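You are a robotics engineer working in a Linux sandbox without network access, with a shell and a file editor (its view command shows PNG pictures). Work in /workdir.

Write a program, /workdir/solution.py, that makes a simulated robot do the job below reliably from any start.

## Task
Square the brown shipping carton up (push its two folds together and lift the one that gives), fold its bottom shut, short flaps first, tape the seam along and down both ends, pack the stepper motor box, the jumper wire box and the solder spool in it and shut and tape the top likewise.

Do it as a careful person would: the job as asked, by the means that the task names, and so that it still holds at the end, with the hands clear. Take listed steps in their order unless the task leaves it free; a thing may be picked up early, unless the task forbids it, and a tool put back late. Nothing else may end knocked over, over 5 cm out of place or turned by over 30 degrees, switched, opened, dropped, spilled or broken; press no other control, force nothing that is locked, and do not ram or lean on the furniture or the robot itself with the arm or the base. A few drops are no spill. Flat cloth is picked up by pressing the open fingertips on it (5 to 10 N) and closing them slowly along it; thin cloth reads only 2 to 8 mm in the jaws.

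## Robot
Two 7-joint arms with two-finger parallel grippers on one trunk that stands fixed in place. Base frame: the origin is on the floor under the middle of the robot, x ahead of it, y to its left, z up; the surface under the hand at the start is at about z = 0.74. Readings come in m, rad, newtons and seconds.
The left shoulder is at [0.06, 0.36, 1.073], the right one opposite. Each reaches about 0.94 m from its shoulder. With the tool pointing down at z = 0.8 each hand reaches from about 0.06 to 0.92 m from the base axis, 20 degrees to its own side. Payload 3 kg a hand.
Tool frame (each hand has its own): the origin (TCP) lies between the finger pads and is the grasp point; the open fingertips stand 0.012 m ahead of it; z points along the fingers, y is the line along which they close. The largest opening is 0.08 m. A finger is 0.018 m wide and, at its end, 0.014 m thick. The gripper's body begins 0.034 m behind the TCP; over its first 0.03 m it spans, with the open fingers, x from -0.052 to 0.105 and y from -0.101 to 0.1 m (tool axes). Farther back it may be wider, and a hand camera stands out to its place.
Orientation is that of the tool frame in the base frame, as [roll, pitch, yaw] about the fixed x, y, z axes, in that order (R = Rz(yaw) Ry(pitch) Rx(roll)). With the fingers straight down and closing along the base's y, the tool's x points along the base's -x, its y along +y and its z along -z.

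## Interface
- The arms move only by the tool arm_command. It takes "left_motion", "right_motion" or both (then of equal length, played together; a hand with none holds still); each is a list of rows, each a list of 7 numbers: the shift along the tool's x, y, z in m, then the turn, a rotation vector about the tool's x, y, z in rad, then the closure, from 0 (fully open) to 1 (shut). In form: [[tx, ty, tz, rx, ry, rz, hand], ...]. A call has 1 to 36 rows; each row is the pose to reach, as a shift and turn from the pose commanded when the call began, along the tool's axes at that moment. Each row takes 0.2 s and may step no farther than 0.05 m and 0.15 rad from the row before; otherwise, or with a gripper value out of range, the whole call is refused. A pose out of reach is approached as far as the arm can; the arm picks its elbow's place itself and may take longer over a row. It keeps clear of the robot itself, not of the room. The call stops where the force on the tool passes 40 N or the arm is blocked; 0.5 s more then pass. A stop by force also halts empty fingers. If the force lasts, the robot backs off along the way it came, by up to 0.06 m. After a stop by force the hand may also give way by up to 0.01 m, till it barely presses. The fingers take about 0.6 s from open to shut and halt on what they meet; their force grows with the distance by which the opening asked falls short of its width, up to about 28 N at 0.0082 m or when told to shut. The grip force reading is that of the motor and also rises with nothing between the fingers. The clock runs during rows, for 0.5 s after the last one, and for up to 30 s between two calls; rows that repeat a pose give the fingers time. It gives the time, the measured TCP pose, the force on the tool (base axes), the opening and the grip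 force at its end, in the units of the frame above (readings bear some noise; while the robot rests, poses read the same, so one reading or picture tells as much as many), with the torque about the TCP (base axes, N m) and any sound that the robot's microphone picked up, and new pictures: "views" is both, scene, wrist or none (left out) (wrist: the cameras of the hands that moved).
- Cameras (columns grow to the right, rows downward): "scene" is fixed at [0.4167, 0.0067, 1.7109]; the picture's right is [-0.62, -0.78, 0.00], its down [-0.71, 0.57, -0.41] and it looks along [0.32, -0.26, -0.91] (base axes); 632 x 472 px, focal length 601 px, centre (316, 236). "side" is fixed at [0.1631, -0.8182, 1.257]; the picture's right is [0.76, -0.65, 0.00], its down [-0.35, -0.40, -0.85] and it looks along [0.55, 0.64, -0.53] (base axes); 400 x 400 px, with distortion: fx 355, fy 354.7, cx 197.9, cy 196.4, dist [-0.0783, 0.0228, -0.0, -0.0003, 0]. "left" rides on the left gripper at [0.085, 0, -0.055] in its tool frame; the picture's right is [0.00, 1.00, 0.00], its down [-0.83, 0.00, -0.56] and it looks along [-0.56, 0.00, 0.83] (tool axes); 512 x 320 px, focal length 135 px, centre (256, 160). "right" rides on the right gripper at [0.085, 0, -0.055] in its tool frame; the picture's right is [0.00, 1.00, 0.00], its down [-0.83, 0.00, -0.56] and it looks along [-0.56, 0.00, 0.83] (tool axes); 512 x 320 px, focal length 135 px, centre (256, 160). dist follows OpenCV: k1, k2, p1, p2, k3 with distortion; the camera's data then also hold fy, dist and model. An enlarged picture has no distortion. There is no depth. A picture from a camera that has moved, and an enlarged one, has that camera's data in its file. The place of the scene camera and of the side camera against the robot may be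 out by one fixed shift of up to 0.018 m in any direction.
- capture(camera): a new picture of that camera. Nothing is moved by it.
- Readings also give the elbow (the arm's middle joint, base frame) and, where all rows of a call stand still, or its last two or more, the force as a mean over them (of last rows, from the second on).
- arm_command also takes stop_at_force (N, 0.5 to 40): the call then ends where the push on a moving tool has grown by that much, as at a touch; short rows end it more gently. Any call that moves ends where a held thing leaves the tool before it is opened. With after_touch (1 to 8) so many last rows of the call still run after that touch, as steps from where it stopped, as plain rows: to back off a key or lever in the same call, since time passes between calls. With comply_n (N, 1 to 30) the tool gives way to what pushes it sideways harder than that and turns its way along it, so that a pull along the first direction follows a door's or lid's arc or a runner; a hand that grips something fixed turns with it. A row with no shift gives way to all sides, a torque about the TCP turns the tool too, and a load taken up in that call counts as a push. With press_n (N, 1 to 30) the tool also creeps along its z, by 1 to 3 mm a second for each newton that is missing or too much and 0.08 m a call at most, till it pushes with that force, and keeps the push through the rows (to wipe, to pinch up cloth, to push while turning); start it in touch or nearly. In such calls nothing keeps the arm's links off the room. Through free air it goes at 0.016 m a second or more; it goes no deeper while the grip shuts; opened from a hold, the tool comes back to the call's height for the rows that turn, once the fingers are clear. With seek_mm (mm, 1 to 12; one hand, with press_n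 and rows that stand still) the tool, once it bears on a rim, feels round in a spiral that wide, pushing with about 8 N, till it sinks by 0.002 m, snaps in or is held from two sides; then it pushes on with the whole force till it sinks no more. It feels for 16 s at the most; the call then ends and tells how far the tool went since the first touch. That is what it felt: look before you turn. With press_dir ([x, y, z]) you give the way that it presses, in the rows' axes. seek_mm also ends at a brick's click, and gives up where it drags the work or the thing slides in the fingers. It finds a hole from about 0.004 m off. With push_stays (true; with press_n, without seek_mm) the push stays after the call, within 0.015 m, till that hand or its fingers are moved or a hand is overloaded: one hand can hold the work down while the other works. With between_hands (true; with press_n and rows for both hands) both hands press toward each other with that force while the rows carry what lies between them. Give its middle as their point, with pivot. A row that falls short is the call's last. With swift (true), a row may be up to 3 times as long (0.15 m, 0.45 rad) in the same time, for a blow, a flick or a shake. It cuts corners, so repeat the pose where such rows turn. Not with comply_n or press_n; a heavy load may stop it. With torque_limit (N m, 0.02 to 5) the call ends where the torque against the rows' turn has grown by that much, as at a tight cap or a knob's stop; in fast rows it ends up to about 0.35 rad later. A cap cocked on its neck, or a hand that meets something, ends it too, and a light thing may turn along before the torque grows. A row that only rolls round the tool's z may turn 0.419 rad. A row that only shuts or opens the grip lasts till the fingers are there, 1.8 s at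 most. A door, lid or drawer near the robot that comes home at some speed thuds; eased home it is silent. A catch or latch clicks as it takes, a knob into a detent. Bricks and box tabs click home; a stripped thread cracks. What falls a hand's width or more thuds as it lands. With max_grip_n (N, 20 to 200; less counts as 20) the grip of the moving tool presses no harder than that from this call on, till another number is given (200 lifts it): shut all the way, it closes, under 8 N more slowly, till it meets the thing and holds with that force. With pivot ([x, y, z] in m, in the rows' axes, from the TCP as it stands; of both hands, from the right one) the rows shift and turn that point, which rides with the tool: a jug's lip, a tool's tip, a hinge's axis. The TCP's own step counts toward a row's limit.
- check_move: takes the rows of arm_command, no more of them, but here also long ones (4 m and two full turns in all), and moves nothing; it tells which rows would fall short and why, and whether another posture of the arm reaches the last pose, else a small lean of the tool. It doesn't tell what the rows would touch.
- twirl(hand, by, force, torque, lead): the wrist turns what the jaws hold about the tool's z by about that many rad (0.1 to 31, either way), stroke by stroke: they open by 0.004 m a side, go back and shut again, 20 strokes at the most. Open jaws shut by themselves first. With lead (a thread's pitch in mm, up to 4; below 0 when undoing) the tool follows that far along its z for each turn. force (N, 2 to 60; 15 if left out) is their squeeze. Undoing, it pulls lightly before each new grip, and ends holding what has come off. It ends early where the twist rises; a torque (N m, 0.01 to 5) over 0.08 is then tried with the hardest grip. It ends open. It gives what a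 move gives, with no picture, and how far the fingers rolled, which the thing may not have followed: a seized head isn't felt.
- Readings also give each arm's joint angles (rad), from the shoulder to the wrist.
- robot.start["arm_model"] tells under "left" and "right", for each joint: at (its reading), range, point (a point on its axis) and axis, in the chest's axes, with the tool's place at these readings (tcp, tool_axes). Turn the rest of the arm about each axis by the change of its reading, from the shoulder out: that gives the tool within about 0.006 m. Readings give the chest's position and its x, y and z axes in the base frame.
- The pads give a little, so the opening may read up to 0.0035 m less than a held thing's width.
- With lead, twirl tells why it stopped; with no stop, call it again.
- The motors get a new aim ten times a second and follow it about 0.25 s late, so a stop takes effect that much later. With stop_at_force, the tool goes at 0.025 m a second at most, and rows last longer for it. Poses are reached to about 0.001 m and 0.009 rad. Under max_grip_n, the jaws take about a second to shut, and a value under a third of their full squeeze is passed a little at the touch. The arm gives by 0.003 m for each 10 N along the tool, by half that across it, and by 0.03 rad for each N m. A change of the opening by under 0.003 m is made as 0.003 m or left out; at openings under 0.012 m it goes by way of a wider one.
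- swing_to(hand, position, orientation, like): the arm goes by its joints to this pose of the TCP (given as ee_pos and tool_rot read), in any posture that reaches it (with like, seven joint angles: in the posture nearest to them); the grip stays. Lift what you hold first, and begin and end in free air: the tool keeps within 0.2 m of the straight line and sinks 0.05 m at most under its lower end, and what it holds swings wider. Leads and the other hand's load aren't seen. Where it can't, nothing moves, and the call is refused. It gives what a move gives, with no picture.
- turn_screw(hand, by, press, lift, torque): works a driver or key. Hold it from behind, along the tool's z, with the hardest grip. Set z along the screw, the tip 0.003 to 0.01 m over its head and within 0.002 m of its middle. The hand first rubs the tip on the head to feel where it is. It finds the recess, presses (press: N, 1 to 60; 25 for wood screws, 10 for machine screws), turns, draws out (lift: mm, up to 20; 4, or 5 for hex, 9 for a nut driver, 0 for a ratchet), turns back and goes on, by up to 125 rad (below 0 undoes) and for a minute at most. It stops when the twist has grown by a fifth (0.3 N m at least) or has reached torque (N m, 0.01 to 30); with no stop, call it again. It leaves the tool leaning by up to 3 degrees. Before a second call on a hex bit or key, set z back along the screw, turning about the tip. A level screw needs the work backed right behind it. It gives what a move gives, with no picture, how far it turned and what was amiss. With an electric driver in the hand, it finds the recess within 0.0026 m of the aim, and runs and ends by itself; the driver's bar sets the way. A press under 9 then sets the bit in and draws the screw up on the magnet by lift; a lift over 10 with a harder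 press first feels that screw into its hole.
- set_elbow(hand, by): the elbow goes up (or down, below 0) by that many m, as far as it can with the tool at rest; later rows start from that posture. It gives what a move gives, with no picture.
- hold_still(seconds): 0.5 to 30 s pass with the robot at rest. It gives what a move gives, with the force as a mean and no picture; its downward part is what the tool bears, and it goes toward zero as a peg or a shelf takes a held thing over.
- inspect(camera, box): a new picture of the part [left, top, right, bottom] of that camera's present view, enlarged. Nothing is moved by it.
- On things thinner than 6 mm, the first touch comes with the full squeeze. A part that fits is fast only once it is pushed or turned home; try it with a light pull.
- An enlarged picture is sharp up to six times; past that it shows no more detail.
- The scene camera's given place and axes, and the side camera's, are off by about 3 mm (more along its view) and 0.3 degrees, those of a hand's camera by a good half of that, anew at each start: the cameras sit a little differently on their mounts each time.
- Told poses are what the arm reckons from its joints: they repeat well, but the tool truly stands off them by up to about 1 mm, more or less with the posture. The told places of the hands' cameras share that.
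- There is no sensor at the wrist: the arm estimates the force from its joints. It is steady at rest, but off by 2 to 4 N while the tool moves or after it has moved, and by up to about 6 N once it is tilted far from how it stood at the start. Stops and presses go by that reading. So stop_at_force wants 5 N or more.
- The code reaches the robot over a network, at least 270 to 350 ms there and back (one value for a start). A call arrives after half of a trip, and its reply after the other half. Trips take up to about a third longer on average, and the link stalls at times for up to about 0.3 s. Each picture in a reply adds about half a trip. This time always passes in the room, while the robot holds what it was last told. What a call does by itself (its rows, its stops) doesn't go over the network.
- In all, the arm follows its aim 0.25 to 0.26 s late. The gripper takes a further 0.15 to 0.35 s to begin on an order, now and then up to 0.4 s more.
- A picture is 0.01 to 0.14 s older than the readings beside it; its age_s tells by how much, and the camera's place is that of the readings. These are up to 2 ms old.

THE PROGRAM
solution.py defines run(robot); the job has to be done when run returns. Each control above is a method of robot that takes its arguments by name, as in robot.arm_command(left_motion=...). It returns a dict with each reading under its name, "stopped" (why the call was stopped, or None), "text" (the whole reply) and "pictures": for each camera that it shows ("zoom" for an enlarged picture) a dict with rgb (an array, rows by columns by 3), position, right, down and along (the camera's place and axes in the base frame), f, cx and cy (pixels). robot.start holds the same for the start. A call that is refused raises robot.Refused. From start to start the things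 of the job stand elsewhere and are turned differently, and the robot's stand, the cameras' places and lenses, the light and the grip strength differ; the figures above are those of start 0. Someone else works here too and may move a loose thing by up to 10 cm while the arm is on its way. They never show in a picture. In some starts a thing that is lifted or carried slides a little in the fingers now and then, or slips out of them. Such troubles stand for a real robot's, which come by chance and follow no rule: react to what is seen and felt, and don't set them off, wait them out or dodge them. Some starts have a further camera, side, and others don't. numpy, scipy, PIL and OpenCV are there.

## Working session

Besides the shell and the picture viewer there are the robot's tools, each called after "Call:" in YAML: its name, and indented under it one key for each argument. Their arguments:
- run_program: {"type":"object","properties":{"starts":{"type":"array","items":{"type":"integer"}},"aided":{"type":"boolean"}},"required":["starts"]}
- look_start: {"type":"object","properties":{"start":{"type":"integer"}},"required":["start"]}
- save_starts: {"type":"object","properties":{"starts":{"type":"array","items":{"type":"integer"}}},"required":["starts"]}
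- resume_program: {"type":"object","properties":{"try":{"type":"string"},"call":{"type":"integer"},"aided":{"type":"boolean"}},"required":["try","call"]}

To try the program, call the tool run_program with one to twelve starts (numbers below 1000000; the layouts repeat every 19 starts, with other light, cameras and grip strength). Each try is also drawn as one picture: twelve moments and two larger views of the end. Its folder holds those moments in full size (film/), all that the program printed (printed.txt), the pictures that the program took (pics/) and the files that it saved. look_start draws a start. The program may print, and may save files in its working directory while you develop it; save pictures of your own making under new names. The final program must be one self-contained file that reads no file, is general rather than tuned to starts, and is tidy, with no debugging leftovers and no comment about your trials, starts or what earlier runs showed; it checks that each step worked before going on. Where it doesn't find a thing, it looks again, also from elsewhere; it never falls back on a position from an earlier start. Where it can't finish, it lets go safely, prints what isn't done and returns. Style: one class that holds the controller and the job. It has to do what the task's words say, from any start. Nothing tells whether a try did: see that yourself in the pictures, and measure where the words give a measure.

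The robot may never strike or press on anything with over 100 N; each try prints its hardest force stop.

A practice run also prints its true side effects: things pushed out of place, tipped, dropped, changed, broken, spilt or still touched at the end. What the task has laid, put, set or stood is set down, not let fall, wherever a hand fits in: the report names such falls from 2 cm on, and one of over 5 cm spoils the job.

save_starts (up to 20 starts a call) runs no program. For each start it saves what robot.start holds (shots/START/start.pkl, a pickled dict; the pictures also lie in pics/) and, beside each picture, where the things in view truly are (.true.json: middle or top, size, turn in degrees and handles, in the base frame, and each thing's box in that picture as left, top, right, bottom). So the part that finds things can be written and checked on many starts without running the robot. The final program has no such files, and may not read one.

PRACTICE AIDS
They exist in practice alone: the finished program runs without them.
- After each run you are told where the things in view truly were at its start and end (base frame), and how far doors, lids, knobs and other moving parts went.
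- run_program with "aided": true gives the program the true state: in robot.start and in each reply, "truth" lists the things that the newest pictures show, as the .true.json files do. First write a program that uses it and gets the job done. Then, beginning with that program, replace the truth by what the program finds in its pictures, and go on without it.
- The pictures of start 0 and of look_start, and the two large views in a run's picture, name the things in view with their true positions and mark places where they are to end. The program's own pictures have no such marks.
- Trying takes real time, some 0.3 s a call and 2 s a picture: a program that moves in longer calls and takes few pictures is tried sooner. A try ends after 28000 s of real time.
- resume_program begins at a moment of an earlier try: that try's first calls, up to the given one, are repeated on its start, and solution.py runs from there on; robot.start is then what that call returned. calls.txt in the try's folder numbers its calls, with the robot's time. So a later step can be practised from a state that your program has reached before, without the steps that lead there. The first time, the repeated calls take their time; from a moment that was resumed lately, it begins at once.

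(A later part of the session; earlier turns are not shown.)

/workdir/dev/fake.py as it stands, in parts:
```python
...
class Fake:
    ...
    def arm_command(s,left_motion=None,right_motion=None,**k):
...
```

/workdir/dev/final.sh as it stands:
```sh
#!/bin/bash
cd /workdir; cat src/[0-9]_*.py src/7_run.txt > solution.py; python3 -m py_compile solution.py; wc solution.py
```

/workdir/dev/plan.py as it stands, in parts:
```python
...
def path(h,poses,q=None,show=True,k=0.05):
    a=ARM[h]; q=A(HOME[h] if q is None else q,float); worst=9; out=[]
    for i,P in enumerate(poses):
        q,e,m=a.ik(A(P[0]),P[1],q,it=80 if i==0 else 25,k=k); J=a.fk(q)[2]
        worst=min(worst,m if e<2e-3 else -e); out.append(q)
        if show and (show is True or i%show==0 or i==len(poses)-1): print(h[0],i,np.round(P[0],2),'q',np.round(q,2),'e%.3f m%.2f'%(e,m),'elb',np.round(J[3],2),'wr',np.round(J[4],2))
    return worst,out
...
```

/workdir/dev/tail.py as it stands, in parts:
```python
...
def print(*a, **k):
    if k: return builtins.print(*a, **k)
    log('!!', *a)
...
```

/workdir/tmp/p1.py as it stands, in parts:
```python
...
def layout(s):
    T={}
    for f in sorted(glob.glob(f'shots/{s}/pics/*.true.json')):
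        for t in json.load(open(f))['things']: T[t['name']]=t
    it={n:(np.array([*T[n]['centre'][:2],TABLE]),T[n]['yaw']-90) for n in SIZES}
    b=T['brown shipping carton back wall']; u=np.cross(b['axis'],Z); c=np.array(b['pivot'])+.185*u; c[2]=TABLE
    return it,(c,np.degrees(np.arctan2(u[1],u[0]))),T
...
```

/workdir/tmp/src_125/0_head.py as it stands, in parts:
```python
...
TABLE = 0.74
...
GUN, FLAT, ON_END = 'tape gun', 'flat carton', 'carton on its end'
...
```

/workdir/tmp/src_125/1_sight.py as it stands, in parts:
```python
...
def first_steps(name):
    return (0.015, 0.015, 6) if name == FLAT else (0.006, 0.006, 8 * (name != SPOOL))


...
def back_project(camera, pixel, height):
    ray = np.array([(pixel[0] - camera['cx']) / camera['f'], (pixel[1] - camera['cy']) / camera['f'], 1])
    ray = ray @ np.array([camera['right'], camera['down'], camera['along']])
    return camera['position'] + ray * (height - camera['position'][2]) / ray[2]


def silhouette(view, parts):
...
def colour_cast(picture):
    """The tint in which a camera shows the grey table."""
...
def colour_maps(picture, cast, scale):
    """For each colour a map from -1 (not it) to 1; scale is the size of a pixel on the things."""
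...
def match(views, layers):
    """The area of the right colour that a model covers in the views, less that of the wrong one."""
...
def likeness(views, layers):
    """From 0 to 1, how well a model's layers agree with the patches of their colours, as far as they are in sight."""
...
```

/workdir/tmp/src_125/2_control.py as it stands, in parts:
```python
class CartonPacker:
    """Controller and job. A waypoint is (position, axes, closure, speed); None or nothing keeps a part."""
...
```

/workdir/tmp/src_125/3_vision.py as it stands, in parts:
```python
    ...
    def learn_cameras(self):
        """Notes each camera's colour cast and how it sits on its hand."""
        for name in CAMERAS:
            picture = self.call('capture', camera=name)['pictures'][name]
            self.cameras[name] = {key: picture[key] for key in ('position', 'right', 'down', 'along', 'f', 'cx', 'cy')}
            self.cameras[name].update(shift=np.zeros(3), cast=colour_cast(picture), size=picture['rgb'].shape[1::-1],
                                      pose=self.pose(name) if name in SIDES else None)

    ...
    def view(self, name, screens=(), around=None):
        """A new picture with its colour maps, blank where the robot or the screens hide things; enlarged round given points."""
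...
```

Call:
resume_program:
  try: "125_start1037"
  call: 151
  aided: true

```text
start 1037: the program ran to its end; ended at 228 s after 12 calls; force stops 0; side effects: spares carton is still touched; spares carton right is still touched; spares carton back is still touched; spares carton left is still touched; picture: runs/127_start1037/film.png
truly, at the start (base frame, m): stepper motor box middle [0.608, 0.18, 0.764], turned -20.0 degrees; brown shipping carton inside top [0.755, -0.093, 0.818], turned -169.0 degrees; jumper wire box middle [0.584, 0.08, 0.755], turned -69.0 degrees; solder spool middle [0.774, 0.15, 0.755], turned -118.0 degrees; brown shipping carton back top flap middle [0.632, -0.252, 0.751], turned to 0.0 degrees (shut 90.0, open 0.0); brown shipping carton back wall middle [0.616, -0.164, 0.751], turned to 178.0 degrees (shut 90.0, open 0.0); brown shipping carton right wall middle [0.581, -0.171, 0.744], turned to 2.0 degrees (shut 90.0, open 0.0); red tape gun middle [0.706, -0.508, 0.769], turned 8.0 degrees; purple resistor block middle [0.712, 0.518, 0.765], turned -90.0 degrees; brown shipping carton front top flap middle [0.78, -0.224, 0.742], turned to 0.0 degrees (shut 90.0, open 0.0); brown shipping carton right bottom flap middle [0.566, -0.087, 0.744], turned to -0.0 degrees (shut 90.0, open 0.0); brown shipping carton back bottom flap middle [0.6, -0.077, 0.751], turned to 0.0 degrees (shut 90.0, open 0.0); brown shipping carton left top flap middle [0.814, -0.214, 0.748], turned to 0.0 degrees (shut 90.0, open 0.0); blue resistor block middle [0.782, 0.518, 0.765], turned -90.0 degrees; transistor block middle [0.712, 0.57, 0.766], turned -90.0 degrees; brown shipping carton left wall middle [0.798, -0.13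, 0.748], turned to 2.0 degrees (shut 90.0, open 0.0)
truly, at the end (base frame, m): brown shipping carton middle [0.556, -0.011, 0.742], turned -90.0 degrees; stepper motor box middle [0.76, 0.081, 0.764], turned 60.0 degrees; brown shipping carton inside top [0.512, -0.011, 0.818], turned -90.0 degrees; jumper wire box middle [0.721, 0.21, 0.755], turned -75.0 degrees; solder spool middle [0.82, 0.21, 0.755], turned -103.0 degrees; brown shipping carton left wall middle [0.556, 0.024, 0.748], turned to 2.0 degrees (shut 90.0, open 0.0); brown shipping carton right wall middle [0.556, -0.197, 0.744], turned to 2.0 degrees (shut 90.0, open 0.0); brown shipping carton left bottom flap middle [0.471, 0.024, 0.748], turned to 0.3 degrees (shut 90.0, open 0.0); brown shipping carton back wall middle [0.556, -0.161, 0.751], turned to 178.0 degrees (shut 90.0, open 0.0); brown shipping carton right bottom flap middle [0.471, -0.196, 0.744], turned to -0.0 degrees (shut 90.0, open 0.0); brown shipping carton left top flap middle [0.641, 0.024, 0.748], turned to 0.0 degrees (shut 90.0, open 0.0); brown shipping carton right top flap middle [0.641, -0.196, 0.744], turned to -0.1 degrees (shut 90.0, open 0.0); brown shipping carton back bottom flap middle [0.467, -0.161, 0.751], turned to 0.0 degrees (shut 90.0, open 0.0); brown shipping carton front bottom flap middle [0.467, -0.011, 0.742], turned to 0.0 degrees (shut 90.0, open 0.0); brown shipping carton back top flap middle [0.645, -0.161, 0.751], turned to 0.5 degrees (shut 90.0, open 0.0); brown shipping carton front top flap middle [0.645, -0.011, 0.742], turned to 0.0 degrees (shut 90.0, open 0.0)
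truly, parts that move: brown shipping carton back top flap turns from 90 (shut) to 0 (open) degrees: 0 at the start, 0 to 0.5 on the way, 0.5 at the end; brown shipping carton back wall turns from 90 (shut) to 0 (open) degrees: 178 at the start, 178 to 178 on the way, 178 at the end; brown shipping carton right wall turns from 90 (shut) to 0 (open) degrees: 2 at the start, 2 to 2 on the way, 2 at the end; brown shipping carton front top flap turns from 90 (shut) to 0 (open) degrees: 0 at the start, 0 to 0 on the way, 0 at the end; brown shipping carton right bottom flap turns from 90 (shut) to 0 (open) degrees: -0 at the start, -0 to -0 on the way, -0 at the end; brown shipping carton back bottom flap turns from 90 (shut) to 0 (open) degrees: 0 at the start, 0 to 0 on the way, 0 at the end; brown shipping carton left top flap turns from 90 (shut) to 0 (open) degrees: 0 at the start, 0 to 0 on the way, 0 at the end; brown shipping carton left wall turns from 90 (shut) to 0 (open) degrees: 2 at the start, 2 to 2 on the way, 2 at the end
start None [3. 6. 0.] [-0. -5. -0.] [0.555, 0.1073, 0.7554] [0.5549, -0.2796, 0.7545]
3 None [ 1. 28.  7.] [ -0. -26.   2.] [0.5553, 0.1068, 0.7554] [0.555, -0.2797, 0.7544]
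back None [3. 8. 2.] [ 0. -6.  0.] [0.5549, 0.1073, 0.7552] [0.5546, -0.2798, 0.7544]
3 None [ 2. 28.  5.] [  0. -26.   2.] [0.5557, 0.1067, 0.7553] [0.555, -0.2797, 0.7544]
back None [2. 6. 1.] [-0. -5.  1.] [0.5552, 0.107, 0.7552] [0.5552, -0.2797, 0.7544]
3 None [ 0. 28.  6.] [ -0. -27.   2.] [0.5556, 0.1067, 0.7552] [0.5549, -0.2796, 0.755]
back None [1. 8. 1.] [-0. -5.  0.] [0.5552, 0.107, 0.755] [0.5552, -0.2797, 0.7549]
5 None [ 0. 28.  5.] [ -0. -27.   2.] [0.5557, 0.1068, 0.7551] [0.555, -0.2795, 0.755]
back None [1. 7. 0.] [-0. -3.  0.] [0.5546, 0.1067, 0.7551] [0.5551, -0.28, 0.7549]
5 None [-0. 28.  6.] [ -0. -26.   3.] [0.5555, 0.1068, 0.7552] [0.555, -0.2795, 0.7549]
back None [1. 8. 1.] [-1. -4.  0.] [0.5551, 0.1069, 0.7551] [0.5553, -0.2799, 0.7549]
8 None [-0. 29.  5.] [ -1. -26.   2.] [0.5557, 0.1068, 0.7552] [0.5549, -0.2795, 0.755]
back None [1. 8. 1.] [-1. -4.  1.] [0.5552, 0.107, 0.7551] [0.555, -0.2798, 0.7549]
```

```bash
cd /workdir; cat > solution.py <<'E'
import numpy as np
def run(robot):
    def go(d,n):
        rows=[[-d*(k+1)/n,0,0,0,0,0,0.3] for k in range(n)]
        return robot.arm_command(left_motion=rows,right_motion=rows)
    def f(o): return round((o['left_force'][1]-o['right_force'][1])/2,1)
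    o=robot.start
    for v in (0.0033,0.0016,0.0033,0.0016):
        out=[]
        for k in range(10):
            d=0.0097+0.0007*k; n=int(round(d/v)); o=go(d,n); out.append(f(o))
            if o['stopped']: out.append(o['stopped'][:40]); break
            o=go(-d,3)
        print(v,out)
        o=go(0.0001,2)
        for _ in range(6):
            if abs(f(o)-6)<1.5: break
            o=go(np.clip((6-f(o))/2400,-0.01,0.003),2)
        print(' reset',f(o))
E
```

```text
(no output)
```

Call:
resume_program:
  try: "125_start1037"
  call: 151
  aided: true

```text
start 1037: the program ran to its end; ended at 346 s after 81 calls; force stops 4, the hardest at 42 N; side effects: spares carton back is still touched; spares carton left is still touched; picture: runs/128_start1037/film.png
truly, at the start (base frame, m): stepper motor box middle [0.608, 0.18, 0.764], turned -20.0 degrees; brown shipping carton inside top [0.755, -0.093, 0.818], turned -169.0 degrees; jumper wire box middle [0.584, 0.08, 0.755], turned -69.0 degrees; solder spool middle [0.774, 0.15, 0.755], turned -118.0 degrees; brown shipping carton back top flap middle [0.632, -0.252, 0.751], turned to 0.0 degrees (shut 90.0, open 0.0); brown shipping carton back wall middle [0.616, -0.164, 0.751], turned to 178.0 degrees (shut 90.0, open 0.0); brown shipping carton right wall middle [0.581, -0.171, 0.744], turned to 2.0 degrees (shut 90.0, open 0.0); red tape gun middle [0.706, -0.508, 0.769], turned 8.0 degrees; purple resistor block middle [0.712, 0.518, 0.765], turned -90.0 degrees; brown shipping carton front top flap middle [0.78, -0.224, 0.742], turned to 0.0 degrees (shut 90.0, open 0.0); brown shipping carton right bottom flap middle [0.566, -0.087, 0.744], turned to -0.0 degrees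 (shut 90.0, open 0.0); brown shipping carton back bottom flap middle [0.6, -0.077, 0.751], turned to 0.0 degrees (shut 90.0, open 0.0); brown shipping carton left top flap middle [0.814, -0.214, 0.748], turned to 0.0 degrees (shut 90.0, open 0.0); blue resistor block middle [0.782, 0.518, 0.765], turned -90.0 degrees; transistor block middle [0.712, 0.57, 0.766], turned -90.0 degrees; brown shipping carton left wall middle [0.798, -0.13, 0.748], turned to 2.0 degrees (shut 90.0, open 0.0)
truly, at the end (base frame, m): brown shipping carton middle [0.561, -0.01, 0.742], turned -91.0 degrees; stepper motor box middle [0.76, 0.081, 0.764], turned 60.0 degrees; brown shipping carton inside top [0.516, -0.01, 0.818], turned -91.0 degrees; jumper wire box middle [0.721, 0.21, 0.755], turned -75.0 degrees; solder spool middle [0.82, 0.21, 0.755], turned -103.0 degrees; brown shipping carton left wall middle [0.561, 0.025, 0.748], turned to 2.0 degrees (shut 90.0, open 0.0); brown shipping carton right wall middle [0.559, -0.196, 0.744], turned to 2.0 degrees (shut 90.0, open 0.0); brown shipping carton left bottom flap middle [0.476, 0.025, 0.748], turned to 0.3 degrees (shut 90.0, open 0.0); brown shipping carton back wall middle [0.559, -0.16, 0.751], turned to 178.0 degrees (shut 90.0, open 0.0); brown shipping carton right bottom flap middle [0.474, -0.195, 0.744], turned to -0.0 degrees (shut 90.0, open 0.0); brown shipping carton left top flap middle [0.646, 0.024, 0.748], turned to 0.0 degrees (shut 90.0, open 0.0); brown shipping carton right top flap middle [0.644, -0.196, 0.744], turned to -0.1 degrees (shut 90.0, open 0.0); brown shipping carton back bottom flap middle [0.471, -0.159, 0.751], turned to 0.0 degrees (shut 90.0, open 0.0); brown shipping carton front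 bottom flap middle [0.472, -0.01, 0.742], turned to 0.1 degrees (shut 90.0, open 0.0); brown shipping carton front top flap middle [0.65, -0.011, 0.742], turned to 0.0 degrees (shut 90.0, open 0.0); brown shipping carton back top flap middle [0.648, -0.161, 0.751], turned to 0.5 degrees (shut 90.0, open 0.0)
truly, parts that move: brown shipping carton back top flap turns from 90 (shut) to 0 (open) degrees: 0 at the start, 0 to 0.5 on the way, 0.5 at the end; brown shipping carton back wall turns from 90 (shut) to 0 (open) degrees: 178 at the start, 178 to 178 on the way, 178 at the end; brown shipping carton right wall turns from 90 (shut) to 0 (open) degrees: 2 at the start, 2 to 2 on the way, 2 at the end; brown shipping carton front top flap turns from 90 (shut) to 0 (open) degrees: 0 at the start, 0 to 0 on the way, 0 at the end; brown shipping carton right bottom flap turns from 90 (shut) to 0 (open) degrees: -0 at the start, -0 to -0 on the way, -0 at the end; brown shipping carton back bottom flap turns from 90 (shut) to 0 (open) degrees: 0 at the start, 0 to 0 on the way, 0 at the end; brown shipping carton left top flap turns from 90 (shut) to 0 (open) degrees: 0 at the start, 0 to 0 on the way, 0 at the end; brown shipping carton left wall turns from 90 (shut) to 0 (open) degrees: 2 at the start, 2 to 2 on the way, 2 at the end
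0.0033 [27.2, 28.1, 29.4, 31.5, 32.0, 33.7, 35.4, 36.0, 37.8, 2.5, 'stopped in row 5 (right hand): the force']
 reset 6.0
0.0016 [28.3, 28.1, 30.4, 32.0, 32.5, 34.8, 36.8, 37.0, 39.1, 2.1, 'stopped in row 10 (left hand): the force']
 reset 5.0
0.0033 [27.3, 28.3, 30.4, 32.0, 33.2, 35.6, 35.9, 37.5, 4.0, 'stopped in row 5 (right hand): the force']
 reset 6.1
0.0016 [28.1, 28.4, 30.4, 33.0, 33.7, 35.3, 36.2, 37.2, 38.8, 5.3, 'stopped in row 10 (right hand): the forc']
 reset 5.5
```

```bash
cd /workdir; cat > solution.py <<'E'
def run(robot):
    o=robot.start
    print({k:o[k] for k in ('time_s','stopped','left_force','right_force','left_ee_pos','right_ee_pos')})
E
python3 tmp/seq.py 0 125_start1037 2>&1 | head -c 1500; cat tmp/seq.py; ls runs/125_start1037/film
```

```text
125_start1037 
import itertools,sys
for s in sys.argv[2:]:
    C=[l.split() for l in open(f'runs/{s}/calls.txt')][:int(sys.argv[1])]
    k={'arm_command':'a','swing_to':'S','inspect':'i','capture':'c','hold_still':'H'}
    print(s,' '.join((f'@{g[0][0]}:' if key=='S' else '')+key+(str(len(g)) if len(g)>1 else '') for key,g in ((a,list(b)) for a,b in itertools.groupby(C,lambda c:k[c[3]]))))
00_0s.png
01_30s.png
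02_73s.png
03_114s.png
04_167s.png
05_232s.png
06_291s.png
07_395s.png
08_545s.png
09_672s.png
10_789s.png
11_893s.png
```

Call:
resume_program:
  try: "125_start1037"
  call: 152
  aided: true

```text
start 1037: the program ran to its end; ended at 210 s after 0 calls; force stops 1, the hardest at 40 N; side effects: spares carton left is still touched; picture: runs/129_start1037/film.png
truly, at the start (base frame, m): stepper motor box middle [0.608, 0.18, 0.764], turned -20.0 degrees; brown shipping carton inside top [0.755, -0.093, 0.818], turned -169.0 degrees; jumper wire box middle [0.584, 0.08, 0.755], turned -69.0 degrees; solder spool middle [0.774, 0.15, 0.755], turned -118.0 degrees; brown shipping carton back top flap middle [0.632, -0.252, 0.751], turned to 0.0 degrees (shut 90.0, open 0.0); brown shipping carton back wall middle [0.616, -0.164, 0.751], turned to 178.0 degrees (shut 90.0, open 0.0); brown shipping carton right wall middle [0.581, -0.171, 0.744], turned to 2.0 degrees (shut 90.0, open 0.0); red tape gun middle [0.706, -0.508, 0.769], turned 8.0 degrees; purple resistor block middle [0.712, 0.518, 0.765], turned -90.0 degrees; brown shipping carton front top flap middle [0.78, -0.224, 0.742], turned to 0.0 degrees (shut 90.0, open 0.0); brown shipping carton right bottom flap middle [0.566, -0.087, 0.744], turned to -0.0 degrees (shut 90.0, open 0.0); brown shipping carton back bottom flap middle [0.6, -0.077, 0.751], turned to 0.0 degrees (shut 90.0, open 0.0); brown shipping carton left top flap middle [0.814, -0.214, 0.748], turned to 0.0 degrees (shut 90.0, open 0.0); blue resistor block middle [0.782, 0.518, 0.765], turned -90.0 degrees; transistor block middle [0.712, 0.57, 0.766], turned -90.0 degrees; brown shipping carton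 left wall middle [0.798, -0.13, 0.748], turned to 2.0 degrees (shut 90.0, open 0.0)
truly, at the end (base frame, m): brown shipping carton middle [0.556, -0.012, 0.742], turned -90.0 degrees; stepper motor box middle [0.76, 0.081, 0.764], turned 60.0 degrees; brown shipping carton inside top [0.511, -0.012, 0.818], turned -90.0 degrees; jumper wire box middle [0.721, 0.21, 0.755], turned -75.0 degrees; solder spool middle [0.82, 0.21, 0.755], turned -103.0 degrees; brown shipping carton left wall middle [0.556, 0.023, 0.748], turned to 2.0 degrees (shut 90.0, open 0.0); brown shipping carton right wall middle [0.555, -0.197, 0.744], turned to 2.0 degrees (shut 90.0, open 0.0); brown shipping carton left bottom flap middle [0.471, 0.024, 0.748], turned to 0.3 degrees (shut 90.0, open 0.0); brown shipping carton back wall middle [0.555, -0.162, 0.751], turned to 178.0 degrees (shut 90.0, open 0.0); brown shipping carton right bottom flap middle [0.47, -0.196, 0.744], turned to -0.0 degrees (shut 90.0, open 0.0); brown shipping carton left top flap middle [0.641, 0.023, 0.748], turned to 0.0 degrees (shut 90.0, open 0.0); brown shipping carton right top flap middle [0.64, -0.197, 0.744], turned to -0.1 degrees (shut 90.0, open 0.0); brown shipping carton back bottom flap middle [0.466, -0.161, 0.751], turned to 0.0 degrees (shut 90.0, open 0.0); brown shipping carton front bottom flap middle [0.467, -0.011, 0.742], turned to 0.0 degrees (shut 90.0, open 0.0); brown shipping carton back top flap middle [0.644, -0.162, 0.751], turned to 0.5 degrees (shut 90.0, open 0.0); brown shipping carton front top flap middle [0.645, -0.012, 0.742], turned to 0.1 degrees (shut 90.0, open 0.0)
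truly, parts that move: brown shipping carton back top flap turns from 90 (shut) to 0 (open) degrees: 0 at the start, 0 to 0.5 on the way, 0.5 at the end; brown shipping carton back wall turns from 90 (shut) to 0 (open) degrees: 178 at the start, 178 to 178 on the way, 178 at the end; brown shipping carton right wall turns from 90 (shut) to 0 (open) degrees: 2 at the start, 2 to 2 on the way, 2 at the end; brown shipping carton front top flap turns from 90 (shut) to 0 (open) degrees: 0 at the start, 0 to 0.1 on the way, 0.1 at the end; brown shipping carton right bottom flap turns from 90 (shut) to 0 (open) degrees: -0 at the start, -0 to -0 on the way, -0 at the end; brown shipping carton back bottom flap turns from 90 (shut) to 0 (open) degrees: 0 at the start, 0 to 0 on the way, 0 at the end; brown shipping carton left top flap turns from 90 (shut) to 0 (open) degrees: 0 at the start, 0 to 0 on the way, 0 at the end; brown shipping carton left wall turns from 90 (shut) to 0 (open) degrees: 2 at the start, 2 to 2 on the way, 2 at the end
{'time_s': 209.9, 'stopped': 'stopped in row 2 (right hand): the force on the tool passed its limit at 40 N (the readings are from after the stop); the commanded pose is now the measured one', 'left_force': [2.3, 2.7, -0.2], 'right_force': [-0.1, -0.6, 1.3], 'left_ee_pos': [0.5554, 0.1066, 0.7556], 'right_ee_pos': [0.5543, -0.2804, 0.7547]}
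```

```bash
cd /workdir; dev/final.sh; python3 tmp/seq.py 420 125_start1034; cat runs/125_start1034/printed.txt; grep -c . tmp/p11_b.txt; grep FAIL tmp/p11_b.txt; ls runs/125_start1034/pics | grep png | sed -n 1,60p | tr '\n' ' '
```

```text
 1471 10464 83892 solution.py
125_start1034 a @2:S2 c3 a c3 i3 a c2 i2 a c2 i2 a c2 i2 a c2 i4 a @37:S a i a8 @48:S2 i9 a c2 i4 a c2 i6 a @76:S a i a2 @81:S2 i9 a c2 i4 a c2 i2 a @105:S a i a8 @116:S2 i9 a c2 i2 a c2 i2 a @138:S a i a2 @143:S2 i9 a c2 i2 a c2 i2 a @165:S a i a8 @176:S2 i9 a c2 i2 a c2 i2 a @198:S a i3 a3 @206:S i9 a c2 i2 a c2 i2 a @227:S a i3 a4 @236:S2 i9 a c2 i2 a c2 i6 a @262:S a c2 i2 a @269:S a i3 a5 H a3 @283:S2 i6 a i3 a7 @302:S2 i6 a i3 a6 @320:S2 i6 a i3 a3 H a2 @338:S2 i6 a i3 a5 @355:S2 i6 a c2 i5 a i3 a3 i a4 c a c a18 @404:S2 i11 a i3
1
000_left.png 000_right.png 000_scene.png 000_side.png 004_scene.png 005_left.png 006_right.png 008_scene.png 009_left.png 010_right.png 011_zoom.png 012_zoom.png 013_zoom.png 015_scene.png 016_left.png 017_zoom.png 018_zoom.png 020_scene.png 021_left.png 022_zoom.png 023_zoom.png 025_scene.png 026_left.png 027_zoom.png 028_zoom.png 030_scene.png 031_left.png 032_zoom.png 033_zoom.png 034_zoom.png 035_zoom.png 041_zoom.png 056_zoom.png 057_zoom.png 058_zoom.png 059_zoom.png 060_zoom.png 061_zoom.png 062_zoom.png 064_zoom.png 065_zoom.png 067_scene.png 068_left.png 069_zoom.png 070_zoom.png 071_zoom.png 072_zoom.png 075_scene.png 076_left.png 077_zoom.png 078_zoom.png 079_zoom.png 080_zoom.png 081_zoom.png 082_zoom.png 088_zoom.png 095_zoom.png 096_zoom.png 097_zoom.png 098_zoom.png 
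```

```bash
cd /workdir; pgrep -af p11; cat tmp/p11_b.txt; P=runs/125_start1034/pics; python3 tmp/mont.py tmp/a.jpg 4 0.5 $P/061_zoom.png $P/062_zoom.png $P/064_zoom.png $P/065_zoom.png $P/069_zoom.png $P/070_zoom.png $P/071_zoom.png $P/072_zoom.png $P/077_zoom.png $P/078_zoom.png $P/067_scene.png $P/068_left.png; cat src/1_sight.py
```

```text
bash: line 337: setsid: command not found
def block(xs, ys, zs):
    return np.array(list(product(xs, ys, zs)), float)


def disc(x, y, z, radius):
    return np.array([(x + radius * cos(angle), y + radius * sin(angle), z) for angle in range(0, 360, 15)])


def drum(x, y, radius):
    return np.r_[disc(x, y, -0.024, radius), disc(x, y, 0.024, radius)]


def placed(layers, x, y, yaw, height=0.0):
    """A model is a list of layers, each a colour and the convex parts that show it. This puts one on the table."""
    axes = rot(Z, yaw)
    return [(colour, [part @ axes.T + (x, y, TABLE + height) for part in parts]) for colour, parts in layers]


HANDLE, ROLL = block((-0.183, -0.063), (-0.04, -0.018), (-0.0155, 0.0155)), drum(0, 0, 0.055)
NOSE = np.r_[drum(0.11, -0.0595, 0.012), drum(0.025, -0.02, 0.02)]
PLATE = np.array([(x, y, -0.028) for x, y in ((-0.071, -0.047), (-0.071, 0.014), (0.06, 0.012), (0.124, -0.044), (0.119, -0.053))])
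HIDDEN_BY = np.empty((0, 3))                                    # in a list of parts: the faces after it hide the rest
LOOKS = {
    JUMPER: [('dark green', [block((-0.0525, 0.0525), (-0.024, 0.024), (0, 0.03))]),
             ('mint', [block((-0.0525, -0.0265), (-0.024, 0.024), [0.03])])],
    SPOOL: [('blue', [np.r_[disc(0, 0, 0.03, 0.027)[[k - 1, k]], disc(0, 0, 0.03, 0.02)[[k - 1, k]]] for k in range(24)]),
            ('pale', [disc(0, 0, 0.03, 0.0195)])],
    STEPPER: [('mint', [block((-0.025, -0.012), (-0.028, 0.028), [0.048])]),
              ('green', [block((-0.025, 0.025), (-0.028, 0.028), (0.036, 0.048)), HIDDEN_BY,
                         block((-0.012, 0.025), (0.028, -0.028), [0.048])]),
              ('pale', [block((-0.025, 0.025), (-0.028, 0.028), [0.048])])],
    FLAT: [('brown', [block((-FLAT_LENGTH / 2, FLAT_LENGTH / 2), (-FLAT_WIDTH / 2, FLAT_WIDTH / 2), (0.002, 0.009))])],
    ON_END: [('brown', [block((-0.126, 0.053), (-0.078, 0.078), (0, 0.226))])]}

# From close by the things lie in the hand's shadow, where only their hues tell.
HUES = {JUMPER: LOOKS[JUMPER][:1], SPOOL: LOOKS[SPOOL][:1], STEPPER: LOOKS[STEPPER][1:2]}


def first_steps(name):
    return (0.015, 0.015, 6) if name == FLAT else (0.006, 0.006, 8 * (name != SPOOL))


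def resting_gun(x, y, yaw, turn, pitch, height):
    """The tape gun, turned about its handle from lying on its plate."""
    parts = [HANDLE, ROLL] + [NOSE] * int(turn != 180) + [HIDDEN_BY, PLATE]
    parts = [part @ (rot(Y, -pitch) @ rot(X, turn)).T for part in parts]
    return placed([('red', parts[:1]), ('warm', parts)], x, y, yaw, height)


def lying_carton(x, y, yaw, wall):
    """The carton on its long side, its short walls raised by this angle; x, y are the middle of that side."""
    section = [(end * LENGTH / 2 - up * WIDTH * cos(wall), up * (CARD + WIDTH * abs(sin(wall))))
               for end, up in product((-1, 1), (0, 1))]
    return placed([('brown', [np.array([(u, side * FLAT_WIDTH / 2, z) for u, z in section for side in (-1, 1)])])], x, y, yaw)


def standing_carton(rim, x, y, yaw, skew, short, long):
    """The carton with its upper flaps turned in by these angles."""
    half = np.array([LENGTH, WIDTH]) / 2
    parts = [block((-half[0], half[0]), (-half[1], half[1]), [0])] * (rim == RIM_UPRIGHT)
    for side, (axis, angle, hinge) in product((-1, 1), ((0, short, rim - CARD), (1, long, rim))):
        faces, width = half[axis] + np.array([-CARD, CARD]) / 2, half[1 - axis] + CARD / 2
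        wall = block(side * faces, (-width, width), (0, hinge - TABLE))
        flap = np.array([(side * (face - reach * sin(angle)), end * (width - CARD), hinge - TABLE + reach * cos(angle))
                         for face, reach, end in product(faces, (0, FLAP), (-1, 1))])
        parts += [part[:, [axis, 1 - axis, 2]] for part in (wall, flap)]
    return placed([('brown', [part + np.outer(part[:, 1] * sin(skew), X) for part in parts])], x, y, yaw)


def project(camera, points):
    offset = points - camera['position']
    depth = np.maximum(offset @ camera['along'], 0.005)[..., None]
    return offset @ np.transpose([camera['right'], camera['down']]) / depth * camera['f'] + (camera['cx'], camera['cy'])


def back_project(camera, pixel, height):
    ray = np.array([(pixel[0] - camera['cx']) / camera['f'], (pixel[1] - camera['cy']) / camera['f'], 1])
    ray = ray @ np.array([camera['right'], camera['down'], camera['along']])
    return camera['position'] + ray * (height - camera['position'][2]) / ray[2]


def silhouette(view, parts):
    mask, shade = np.zeros(view['rgb'].shape[:2], np.uint8), 1
    for part in parts:
        if not len(part):
            shade = 0
        elif shade or np.linalg.det(part[:3] - view['position']) < 0:       # a face hides only with its outer side
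            corners = np.clip(project(view, part) - 0.5, -9000, 9000) * 16
            cv2.fillConvexPoly(mask, cv2.convexHull(corners.astype(np.int32)), shade, shift=4)
    return mask


def tints(picture):
    """The logarithms of red to green, of blue to green and of the brightness."""
    light = np.log(cv2.GaussianBlur(picture['rgb'].astype(np.float32), (0, 0), 0.8) + 4)
    return np.dstack([light[..., 0] - light[..., 1], light[..., 2] - light[..., 1], light.mean(axis=2)])


def colour_cast(picture):
    """The tint in which a camera shows the grey table."""
    points = block(np.arange(0.42, 0.79, 0.01), np.arange(-0.6, 0.24, 0.01), [TABLE])
    pixels = project(picture, points).astype(int)
    pixels = pixels[(pixels >= 0).all(axis=1) & (pixels < picture['rgb'].shape[1::-1]).all(axis=1)]
    samples = tints(picture)[pixels[:, 1], pixels[:, 0]]
    samples = samples[samples[:, 2] > np.median(samples[:, 2]) - 0.8]
    warmth = samples[:, 0] - samples[:, 1]
    return np.median(samples[abs(warmth - np.percentile(warmth, 30)) < 0.08], axis=0) * [1, 1, 0]


def colour_maps(picture, cast, scale):
    """For each colour a map from -1 (not it) to 1; scale is the size of a pixel on the things."""
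    red, blue, light = cv2.split(tints(picture) - np.float32(cast))
    coarse = cv2.resize(np.uint8(light * 40), None, fx=scale / 0.006, fy=scale / 0.006, interpolation=cv2.INTER_AREA)
    light -= cv2.resize(cv2.medianBlur(coarse, 27).astype(np.float32) + 0.5, light.shape[::-1]) / 40
    green, pale = (-red - 0.14) / 0.12, (light - 0.13) / 0.12
    mint, flange = np.minimum(green, (light + 0.3) / 0.25), np.minimum(blue - red - 0.25, blue - 0.18) / 0.2
    # The middle of the spool's plain underside passes for its label, so that it looks the same either way up.
    label = ((cv2.distanceTransform(np.uint8(flange > 0), cv2.DIST_L2, 3) - 0.5) * scale - 0.0075) / 0.001
    maps = {'brown': np.minimum.reduce([(-blue - 0.2 * red - 0.112) / 0.07, red / 0.06, (0.65 - red) / 0.15]),
            'red': (red + 0.6 * blue - 0.35) / 0.25, 'warm': (red - 0.16) / 0.12,
            'green': green, 'mint': mint, 'pale': np.maximum.reduce([pale, mint, label]),
            'dark green': np.maximum(green, (-light - 0.75) / 0.3), 'blue': np.minimum(flange, -label)}
    return {colour: cv2.GaussianBlur(np.clip(values, -1, 1), (0, 0), max(0.6, 0.0008 / scale)) for colour, values in maps.items()}


def match(views, layers):
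    """The area of the right colour that a model covers in the views, less that of the wrong one."""
    total = 0.0
    for view, (colour, parts) in product(views, layers):
        mask = silhouette(view, parts)
        total += cv2.mean(view[colour], mask)[0] * cv2.countNonZero(mask) * view['scale'] ** 2
    return total


def likeness(views, layers):
    """From 0 to 1, how well a model's layers agree with the patches of their colours, as far as they are in sight."""
    shares = []
    for colour, parts in layers:
        common, union, seen = 0, 1e-6, 0
        for view in views:
            inside = silhouette(view, parts) > 0
            near = cv2.distanceTransform(np.uint8(~inside), cv2.DIST_L2, 3) < 0.2 * np.sqrt(inside.sum())
            common += np.sum(inside & (view[colour] > 0)) * view['scale'] ** 2
            union += np.sum(inside & (view[colour] < 0) | near & (view[colour] > 0)) * view['scale'] ** 2
            seen = max(seen, np.sum(inside & (view[colour] != 0)) / (np.sum(inside) + 20))
        shares.append(common / union * min(1, seen / 0.35))
    return np.prod(shares) ** (1 / len(shares))


def fit(views, model, guess, steps):
    """The model's parameters that match the views best, sought from a guess; those with no step stay."""
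    guess, steps = np.array(guess, float), np.diag(steps)[np.flatnonzero(steps)]
    for size in (1, 0.3):
        simplex = np.vstack([np.zeros(len(steps)), np.eye(len(steps))]) * size
        guess = guess + minimize(lambda change: -match(views, model(*(guess + change @ steps))), simplex[0], method='Nelder-Mead',
                                 options={'initial_simplex': simplex, 'xatol': 0.03, 'fatol': 1, 'maxfev': 300}).x @ steps
    return guess
```

View /workdir/tmp/a.jpg

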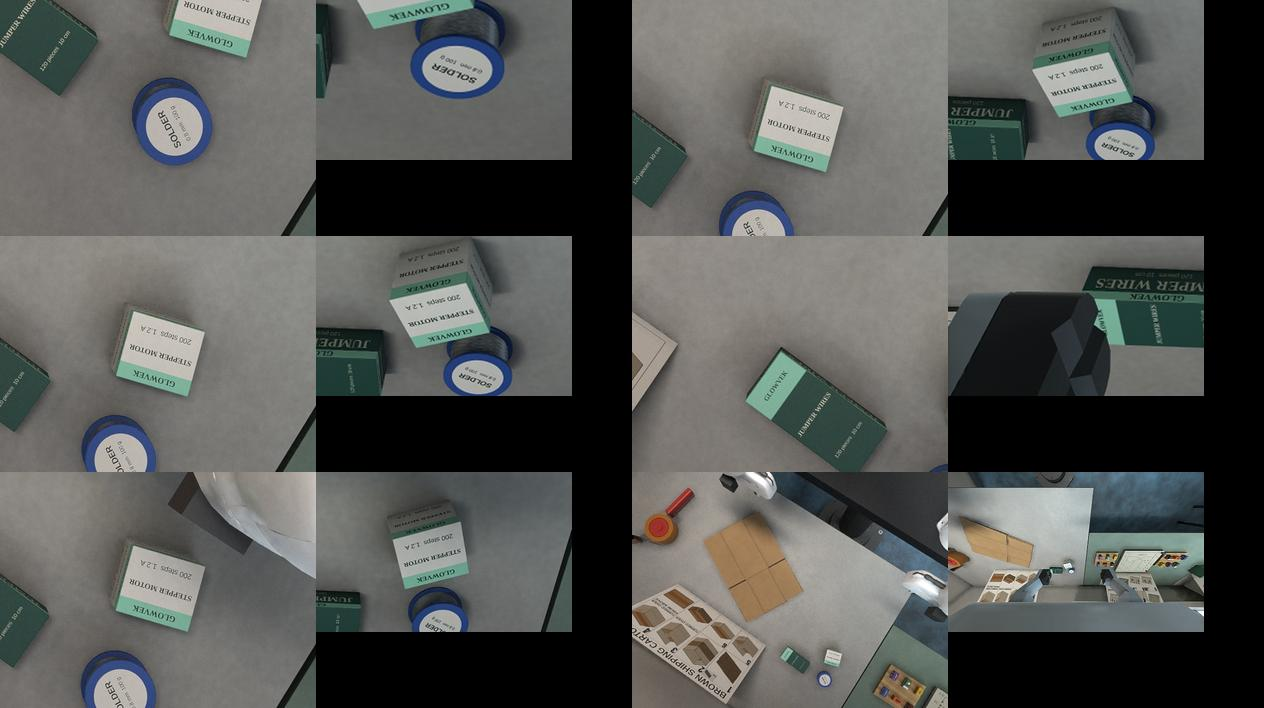

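```bash
cd /workdir; (nohup python3 tmp/p11.py 'range(0,240)' > tmp/p11_b.txt 2>&1 &) ; cat > tmp/v1034.py <<'E'
import sys,json,glob; sys.path.insert(0,'/workdir/dev')
exec(''.join(open(f).read() for f in sorted(glob.glob('/workdir/src/[0-9]_*.py'))))
P='runs/125_start1034/pics/'
def load(n):
    j=json.load(open(P+n+'.json')); d={k:np.array(v) if isinstance(v,list) else v for k,v in j.items()}; d['rgb']=cv2.imread(P+n+'.png')[...,::-1].copy(); return d
print(json.load(open(P+'064_zoom.json')))
E
python3 tmp/v1034.py; cat dev/vis.py | head -30
```

```text
{'position': [0.6564, -0.0362, 1.7517], 'right': [-0.5457, 0.838, 0.0], 'down': [0.8351, 0.5438, -0.0831], 'along': [-0.0696, -0.0453, -0.9965], 'f': 2498.4, 'cx': -89.6, 'cy': -413.0, 'age_s': 0.122}
import numpy as np, json, cv2
from PIL import Image
def load(f):
    c=json.load(open(f.replace('.png','.json')))
    for k in('position','right','down','along'): c[k]=np.array(c[k])
    c['rgb']=np.array(Image.open(f).convert('RGB')); return c
def proj(c,P):
    d=np.asarray(P)-c['position']; z=d@c['along']; x=d@c['right']/z; y=d@c['down']/z
    if 'dist' in c:
        k1,k2,p1,p2,k3=c['dist']; r=x*x+y*y; k=1+k1*r+k2*r*r+k3*r**3
        x,y=x*k+2*p1*x*y+p2*(r+2*x*x),y*k+p1*(r+2*y*y)+2*p2*x*y
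    return np.stack([c['cx']+c['f']*x,c['cy']+c.get('fy',c['f'])*y],-1)
def back(c,u,v,z):
    d=c['along']+c['right']*(u-c['cx'])/c['f']+c['down']*(v-c['cy'])/c['f']
    return c['position']+d*(z-c['position'][2])/d[2]
def ortho(c,o,ex,ey,w,h,res):
    U,V=np.meshgrid(np.arange(w),np.arange(h))
    P=np.asarray(o)+U[...,None]*res*np.asarray(ex)+V[...,None]*res*np.asarray(ey)
    q=proj(c,P).astype(np.float32)-0.5
    return cv2.remap(c['rgb'],q[...,0],q[...,1],cv2.INTER_LINEAR)
```

```bash
cd /workdir; cat > tmp/v1034.py <<'E'
import sys,json,glob; sys.path.insert(0,'/workdir/dev')
exec(''.join(open(f).read() for f in sorted(glob.glob('/workdir/src/[0-9]_*.py'))))
import vis
P='runs/125_start1034/pics/'
L=lambda n: vis.load(P+n+'.png')
casts={'s':colour_cast(L('004_scene')),'l':colour_cast(L('005_left'))}
def V(n,c,mid):
    p=L(n); scale=np.clip((mid-p['position'])@p['along'],.08,None)/p['f']; return dict(p,scale=scale,free=np.ones(p['rgb'].shape[:2],np.uint8),**colour_maps(p,casts[c],scale))
ims=[]
for a,b in (('064_zoom','065_zoom'),('069_zoom','070_zoom'),('077_zoom','078_zoom')):
    s=L(a); mid=back_project(s,(330,255),TABLE+.048)
    vs=[V(a,'s',mid),V(b,'l',mid)]; m=partial(placed,LOOKS[STEPPER])
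    f=max((fit(vs,m,(*mid[:2],y),first_steps(STEPPER)) for y in range(0,360,45)),key=lambda f:match(vs,m(*f)))
    print(a,f.round(3),round(likeness(vs,m(*f)),2),[[round(likeness([v],[l]),2) for l in m(*f)] for v in vs])
    for v in vs:
        row=[]
        for c,parts in m(*f):
            im=cv2.cvtColor(np.uint8((v[c]+1)*127),cv2.COLOR_GRAY2BGR); cv2.drawContours(im,cv2.findContours(silhouette(v,parts),cv2.RETR_LIST,cv2.CHAIN_APPROX_NONE)[0],-1,(0,0,255),2); row.append(cv2.resize(im,(200,140)))
        ims.append(np.hstack(row))
cv2.imwrite('tmp/a.jpg',np.vstack([np.hstack(ims[i:i+2]) for i in (0,2,4)]))
E
python3 tmp/v1034.py
```

```text
064_zoom [7.1700e-01 1.9300e-01 1.9705e+02] 0.68 [[np.float64(0.86), np.float64(0.76), np.float64(0.91)], [np.float64(0.49), np.float64(0.35), np.float64(0.82)]]
069_zoom [7.1700e-01 1.9300e-01 1.9691e+02] 0.68 [[np.float64(0.87), np.float64(0.77), np.float64(0.92)], [np.float64(0.49), np.float64(0.35), np.float64(0.81)]]
077_zoom [7.17000e-01 1.93000e-01 1.97103e+02] 0.52 [[np.float64(0.86), np.float64(0.75), np.float64(0.91)], [np.float64(0.19), np.float64(0.12), np.float64(0.57)]]
```

View /workdir/tmp/a.jpg

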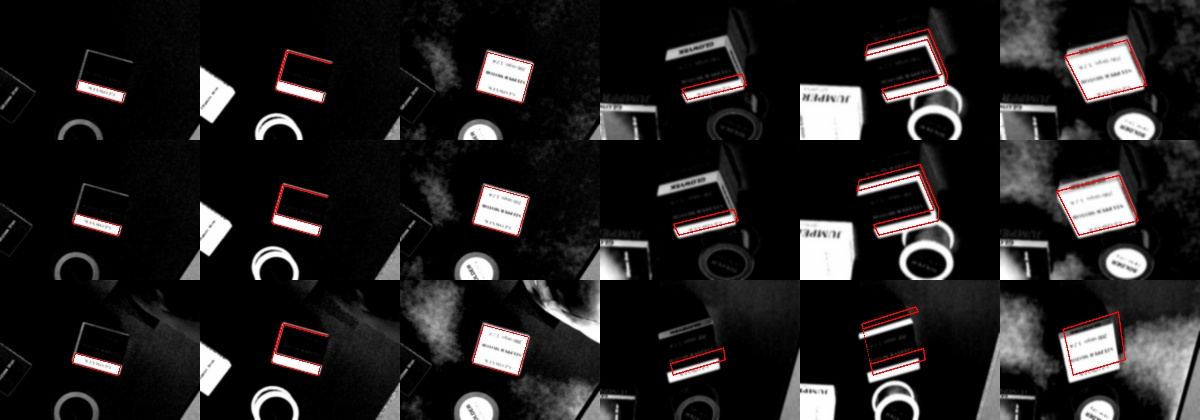

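```bash
cd /workdir; cat tmp/p1.py | head -30; cat > tmp/z1.py <<'E'
"""scene camera alignment: xy against xyz"""
import sys,json,glob,pickle,os; sys.path.insert(0,'/workdir/dev'); sys.path.insert(0,'/workdir/tmp')
os.environ['OMP_NUM_THREADS']='1'
import warnings; warnings.simplefilter('ignore')
from p1 import layout
exec(''.join(open(f).read() for f in sorted(glob.glob('/workdir/src/[0-9]_*.py'))))
class R:
    def __init__(s,n): s.start=pickle.load(open(f'shots/{n}/start.pkl','rb'))
    def capture(s,camera): return {'text':'','pictures':{camera:{k:np.array(v) if isinstance(v,list) else v for k,v in s.start['pictures'][camera].items()}}}
def one(n):
    b=CartonPacker(R(n)); b.learn_cameras(); it,(c,a),T=layout(n%19); out=[]
    m=partial(placed,LOOKS[FLAT]); res={}
    for mode in (0,0.01):
        b.cameras['scene']['shift']=np.zeros(3); v=b.view('scene')
        f=fit([v],m,(*c[:2],a,0),(.015,.015,6,mode)); q=likeness([v],m(*f)); seen=(silhouette(v,m(*f)[0][1])*v['free']).sum()/silhouette(v,m(*f)[0][1]).sum()
        sh=c-np.r_[f[:2],TABLE+f[3]]; b.cameras['scene']['shift']=sh; v=b.view('scene'); errs=[]
        for name,(p,y) in it.items():
            mm=partial(placed,LOOKS[name]); g=max((fit([v],mm,(*p[:2],y+t),first_steps(name)) for t in (0,180)),key=lambda g:match([v],mm(*g)))
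            vis=(silhouette(v,mm(*g)[-1][1])*v['free']).sum()/max(1,silhouette(v,mm(*g)[-1][1]).sum())
            if likeness([v],mm(*g))>.5 and vis>.95: errs.append((g[:2]-p[:2])*1e3)
        res[mode]=(sh*1e3,np.mean(errs,axis=0) if errs else np.array([np.nan]*2))
    return n,seen,q,res
if __name__=='__main__':
    Rr=[]
    for n in eval(sys.argv[1]):
        r=one(n); Rr.append(r); n,seen,q,res=r
        if len(sys.argv)>2: print(n,f'seen{seen:.2f} q{q:.2f}',*[f'{res[m][0].round(0)} err{res[m][1].round(1)}' for m in res],flush=True)
    pickle.dump(Rr,open('tmp/z1.pkl','wb'))
    for m in (0,.01):
        e=np.array([np.hypot(*r[3][m][1]) for r in Rr if r[1]>.85]); print(m,np.isfinite(e).sum(),np.nanmean(e).round(1),np.nanmax(e).round(1),np.nanmean([r[3][m][0] for r in Rr if r[1]>.85],axis=0).round(1))
E
time python3 tmp/z1.py 'range(200,220)' v
```

```text
import sys,json,glob; sys.path.insert(0,'/workdir/dev')
import numpy as np
exec(open('src/0_head.py').read())
def layout(s):
    T={}
    for f in sorted(glob.glob(f'shots/{s}/pics/*.true.json')):
        for t in json.load(open(f))['things']: T[t['name']]=t
    it={n:(np.array([*T[n]['centre'][:2],TABLE]),T[n]['yaw']-90) for n in SIZES}
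    b=T['brown shipping carton back wall']; u=np.cross(b['axis'],Z); c=np.array(b['pivot'])+.185*u; c[2]=TABLE
    return it,(c,np.degrees(np.arctan2(u[1],u[0]))),T
if __name__=='__main__':
  for s in range(19):
    it,flat,T=layout(s)
    if s==0: print({n:T[n]['size'] for n in SIZES})
    o=f'{s:2d}'
    for n,(p,y) in it.items():
        boxes=[(*it[m],SIZES[m]) for m in it if m!=n]+[(*flat,(.37,.25,.013))]
        tcp=p+Z*(SIZES[n][2]-GRIP_DEPTH); best={}
        for h,t,l,r in product(SIDES,range(0,360,SYMMETRY[n]),(0,15,25,35),(0,-12,12)):
            if abs(wrap(y+t+70*SIDES[h]))>150: continue
            ax=down(y+t,l)@rot(X,r); a,b=spare_reach(h,tcp,ax),hand_clearance(tcp,ax,boxes)
            k=(h[0],r!=0); v=(min(a/2,b),a,b,l)
            if v>best.get(k,(-9,)): best[k]=v
        o+=f' | {n[:2]} '+' '.join(f"{k[0]}{'*' if k[1] else ''}{v[1]*1000:.0f}/{v[2]*1000:.0f}" for k,v in best.items() if k==('l',False) or best[('l',False)][0]<.008)
    print(o)
200 seen0.95 q0.95 [-4. -9.  0.] err[-2.   2.1] [ -3. -10.  -3.] err[-2.   1.4]
201 seen0.88 q0.98 [ 4. 11.  0.] err[1.2 3. ] [  6.   9. -11.] err[-0.   0.4]
202 seen0.88 q0.98 [-4.  8.  0.] err[0.3 5.9] [ -4.   8. -10.] err[0.7 3.4]
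203 seen0.94 q0.99 [-0. -7.  0.] err[4.5 3.4] [ 1. -8. -7.] err[2.7 3.1]
204 seen0.74 q0.92 [ -0. -16.   0.] err[1.2 0.9] [ -1. -16.   1.] err[0.6 0.8]
205 seen0.53 q0.99 [ 4. -1.  0.] err[-2.7  3.1] [ 4. -1. -5.] err[-2.6  2.2]
206 seen0.82 q0.99 [-10.   8.   0.] err[-2.2  5.5] [-10.   7.  -7.] err[-1.8  3.2]
207 seen0.84 q0.96 [-2. -3.  0.] err[2.  1.3] [-0. -4. -5.] err[2. 1.]
208 seen0.89 q0.98 [ 1. 13.  0.] err[2.9 2.8] [  4.  10. -12.] err[0.5 0.9]
209 seen0.95 q0.98 [ 4. -2.  0.] err[-1.   2.5] [ 4. -2. -4.] err[-1.2  1.9]
210 seen0.86 q0.97 [ 3. -6.  0.] err[ 2.5 -1.7] [ 4. -5. -6.] err[ 1.8 -2.2]
211 seen0.99 q0.98 [-9.  2.  0.] err[1.4 3.5] [-10.   2.  -1.] err[1.  3.5]
212 seen0.83 q0.98 [-1. -2.  0.] err[2.7 3.9] [  4.  -4. -24.] err[-3.3  4.3]
213 seen0.49 q0.98 [-5.  4.  0.] err[0.5 6.7] [-3.  4. -8.] err[0.8 4.7]
214 seen0.39 q0.96 [ 8. -4.  0.] err[5.7 0.5] [10. -4. -4.] err[5.5 0.9]
215 seen0.65 q0.98 [-5. -0.  0.] err[4.4 3.2] [ -6.  -0. -13.] err[2.1 2.9]
216 seen0.81 q0.97 [ 4. -0.  0.] err[1.2 1.7] [ 5. -0. -3.] err[1.9 1.3]
217 seen0.68 q0.99 [-3.  7.  0.] err[nan nan] [ -2.   4. -10.] err[nan nan]
218 seen1.00 q0.98 [-0. -1.  0.] err[0.5 2.9] [ 0. -1. -4.] err[-0.   2.4]
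219 seen0.65 q0.98 [-3.  4.  0.] err[-1.9  1.7] [ -0.   4. -11.] err[-0.6  1.8]
0 9 3.8 5.9 [-0.6  0.9  0. ]
0.01 9 2.5 4.1 [ 0.2  0.2 -6.5]
real	0m45.680s
user	0m28.714s
sys	0m0.268s
```

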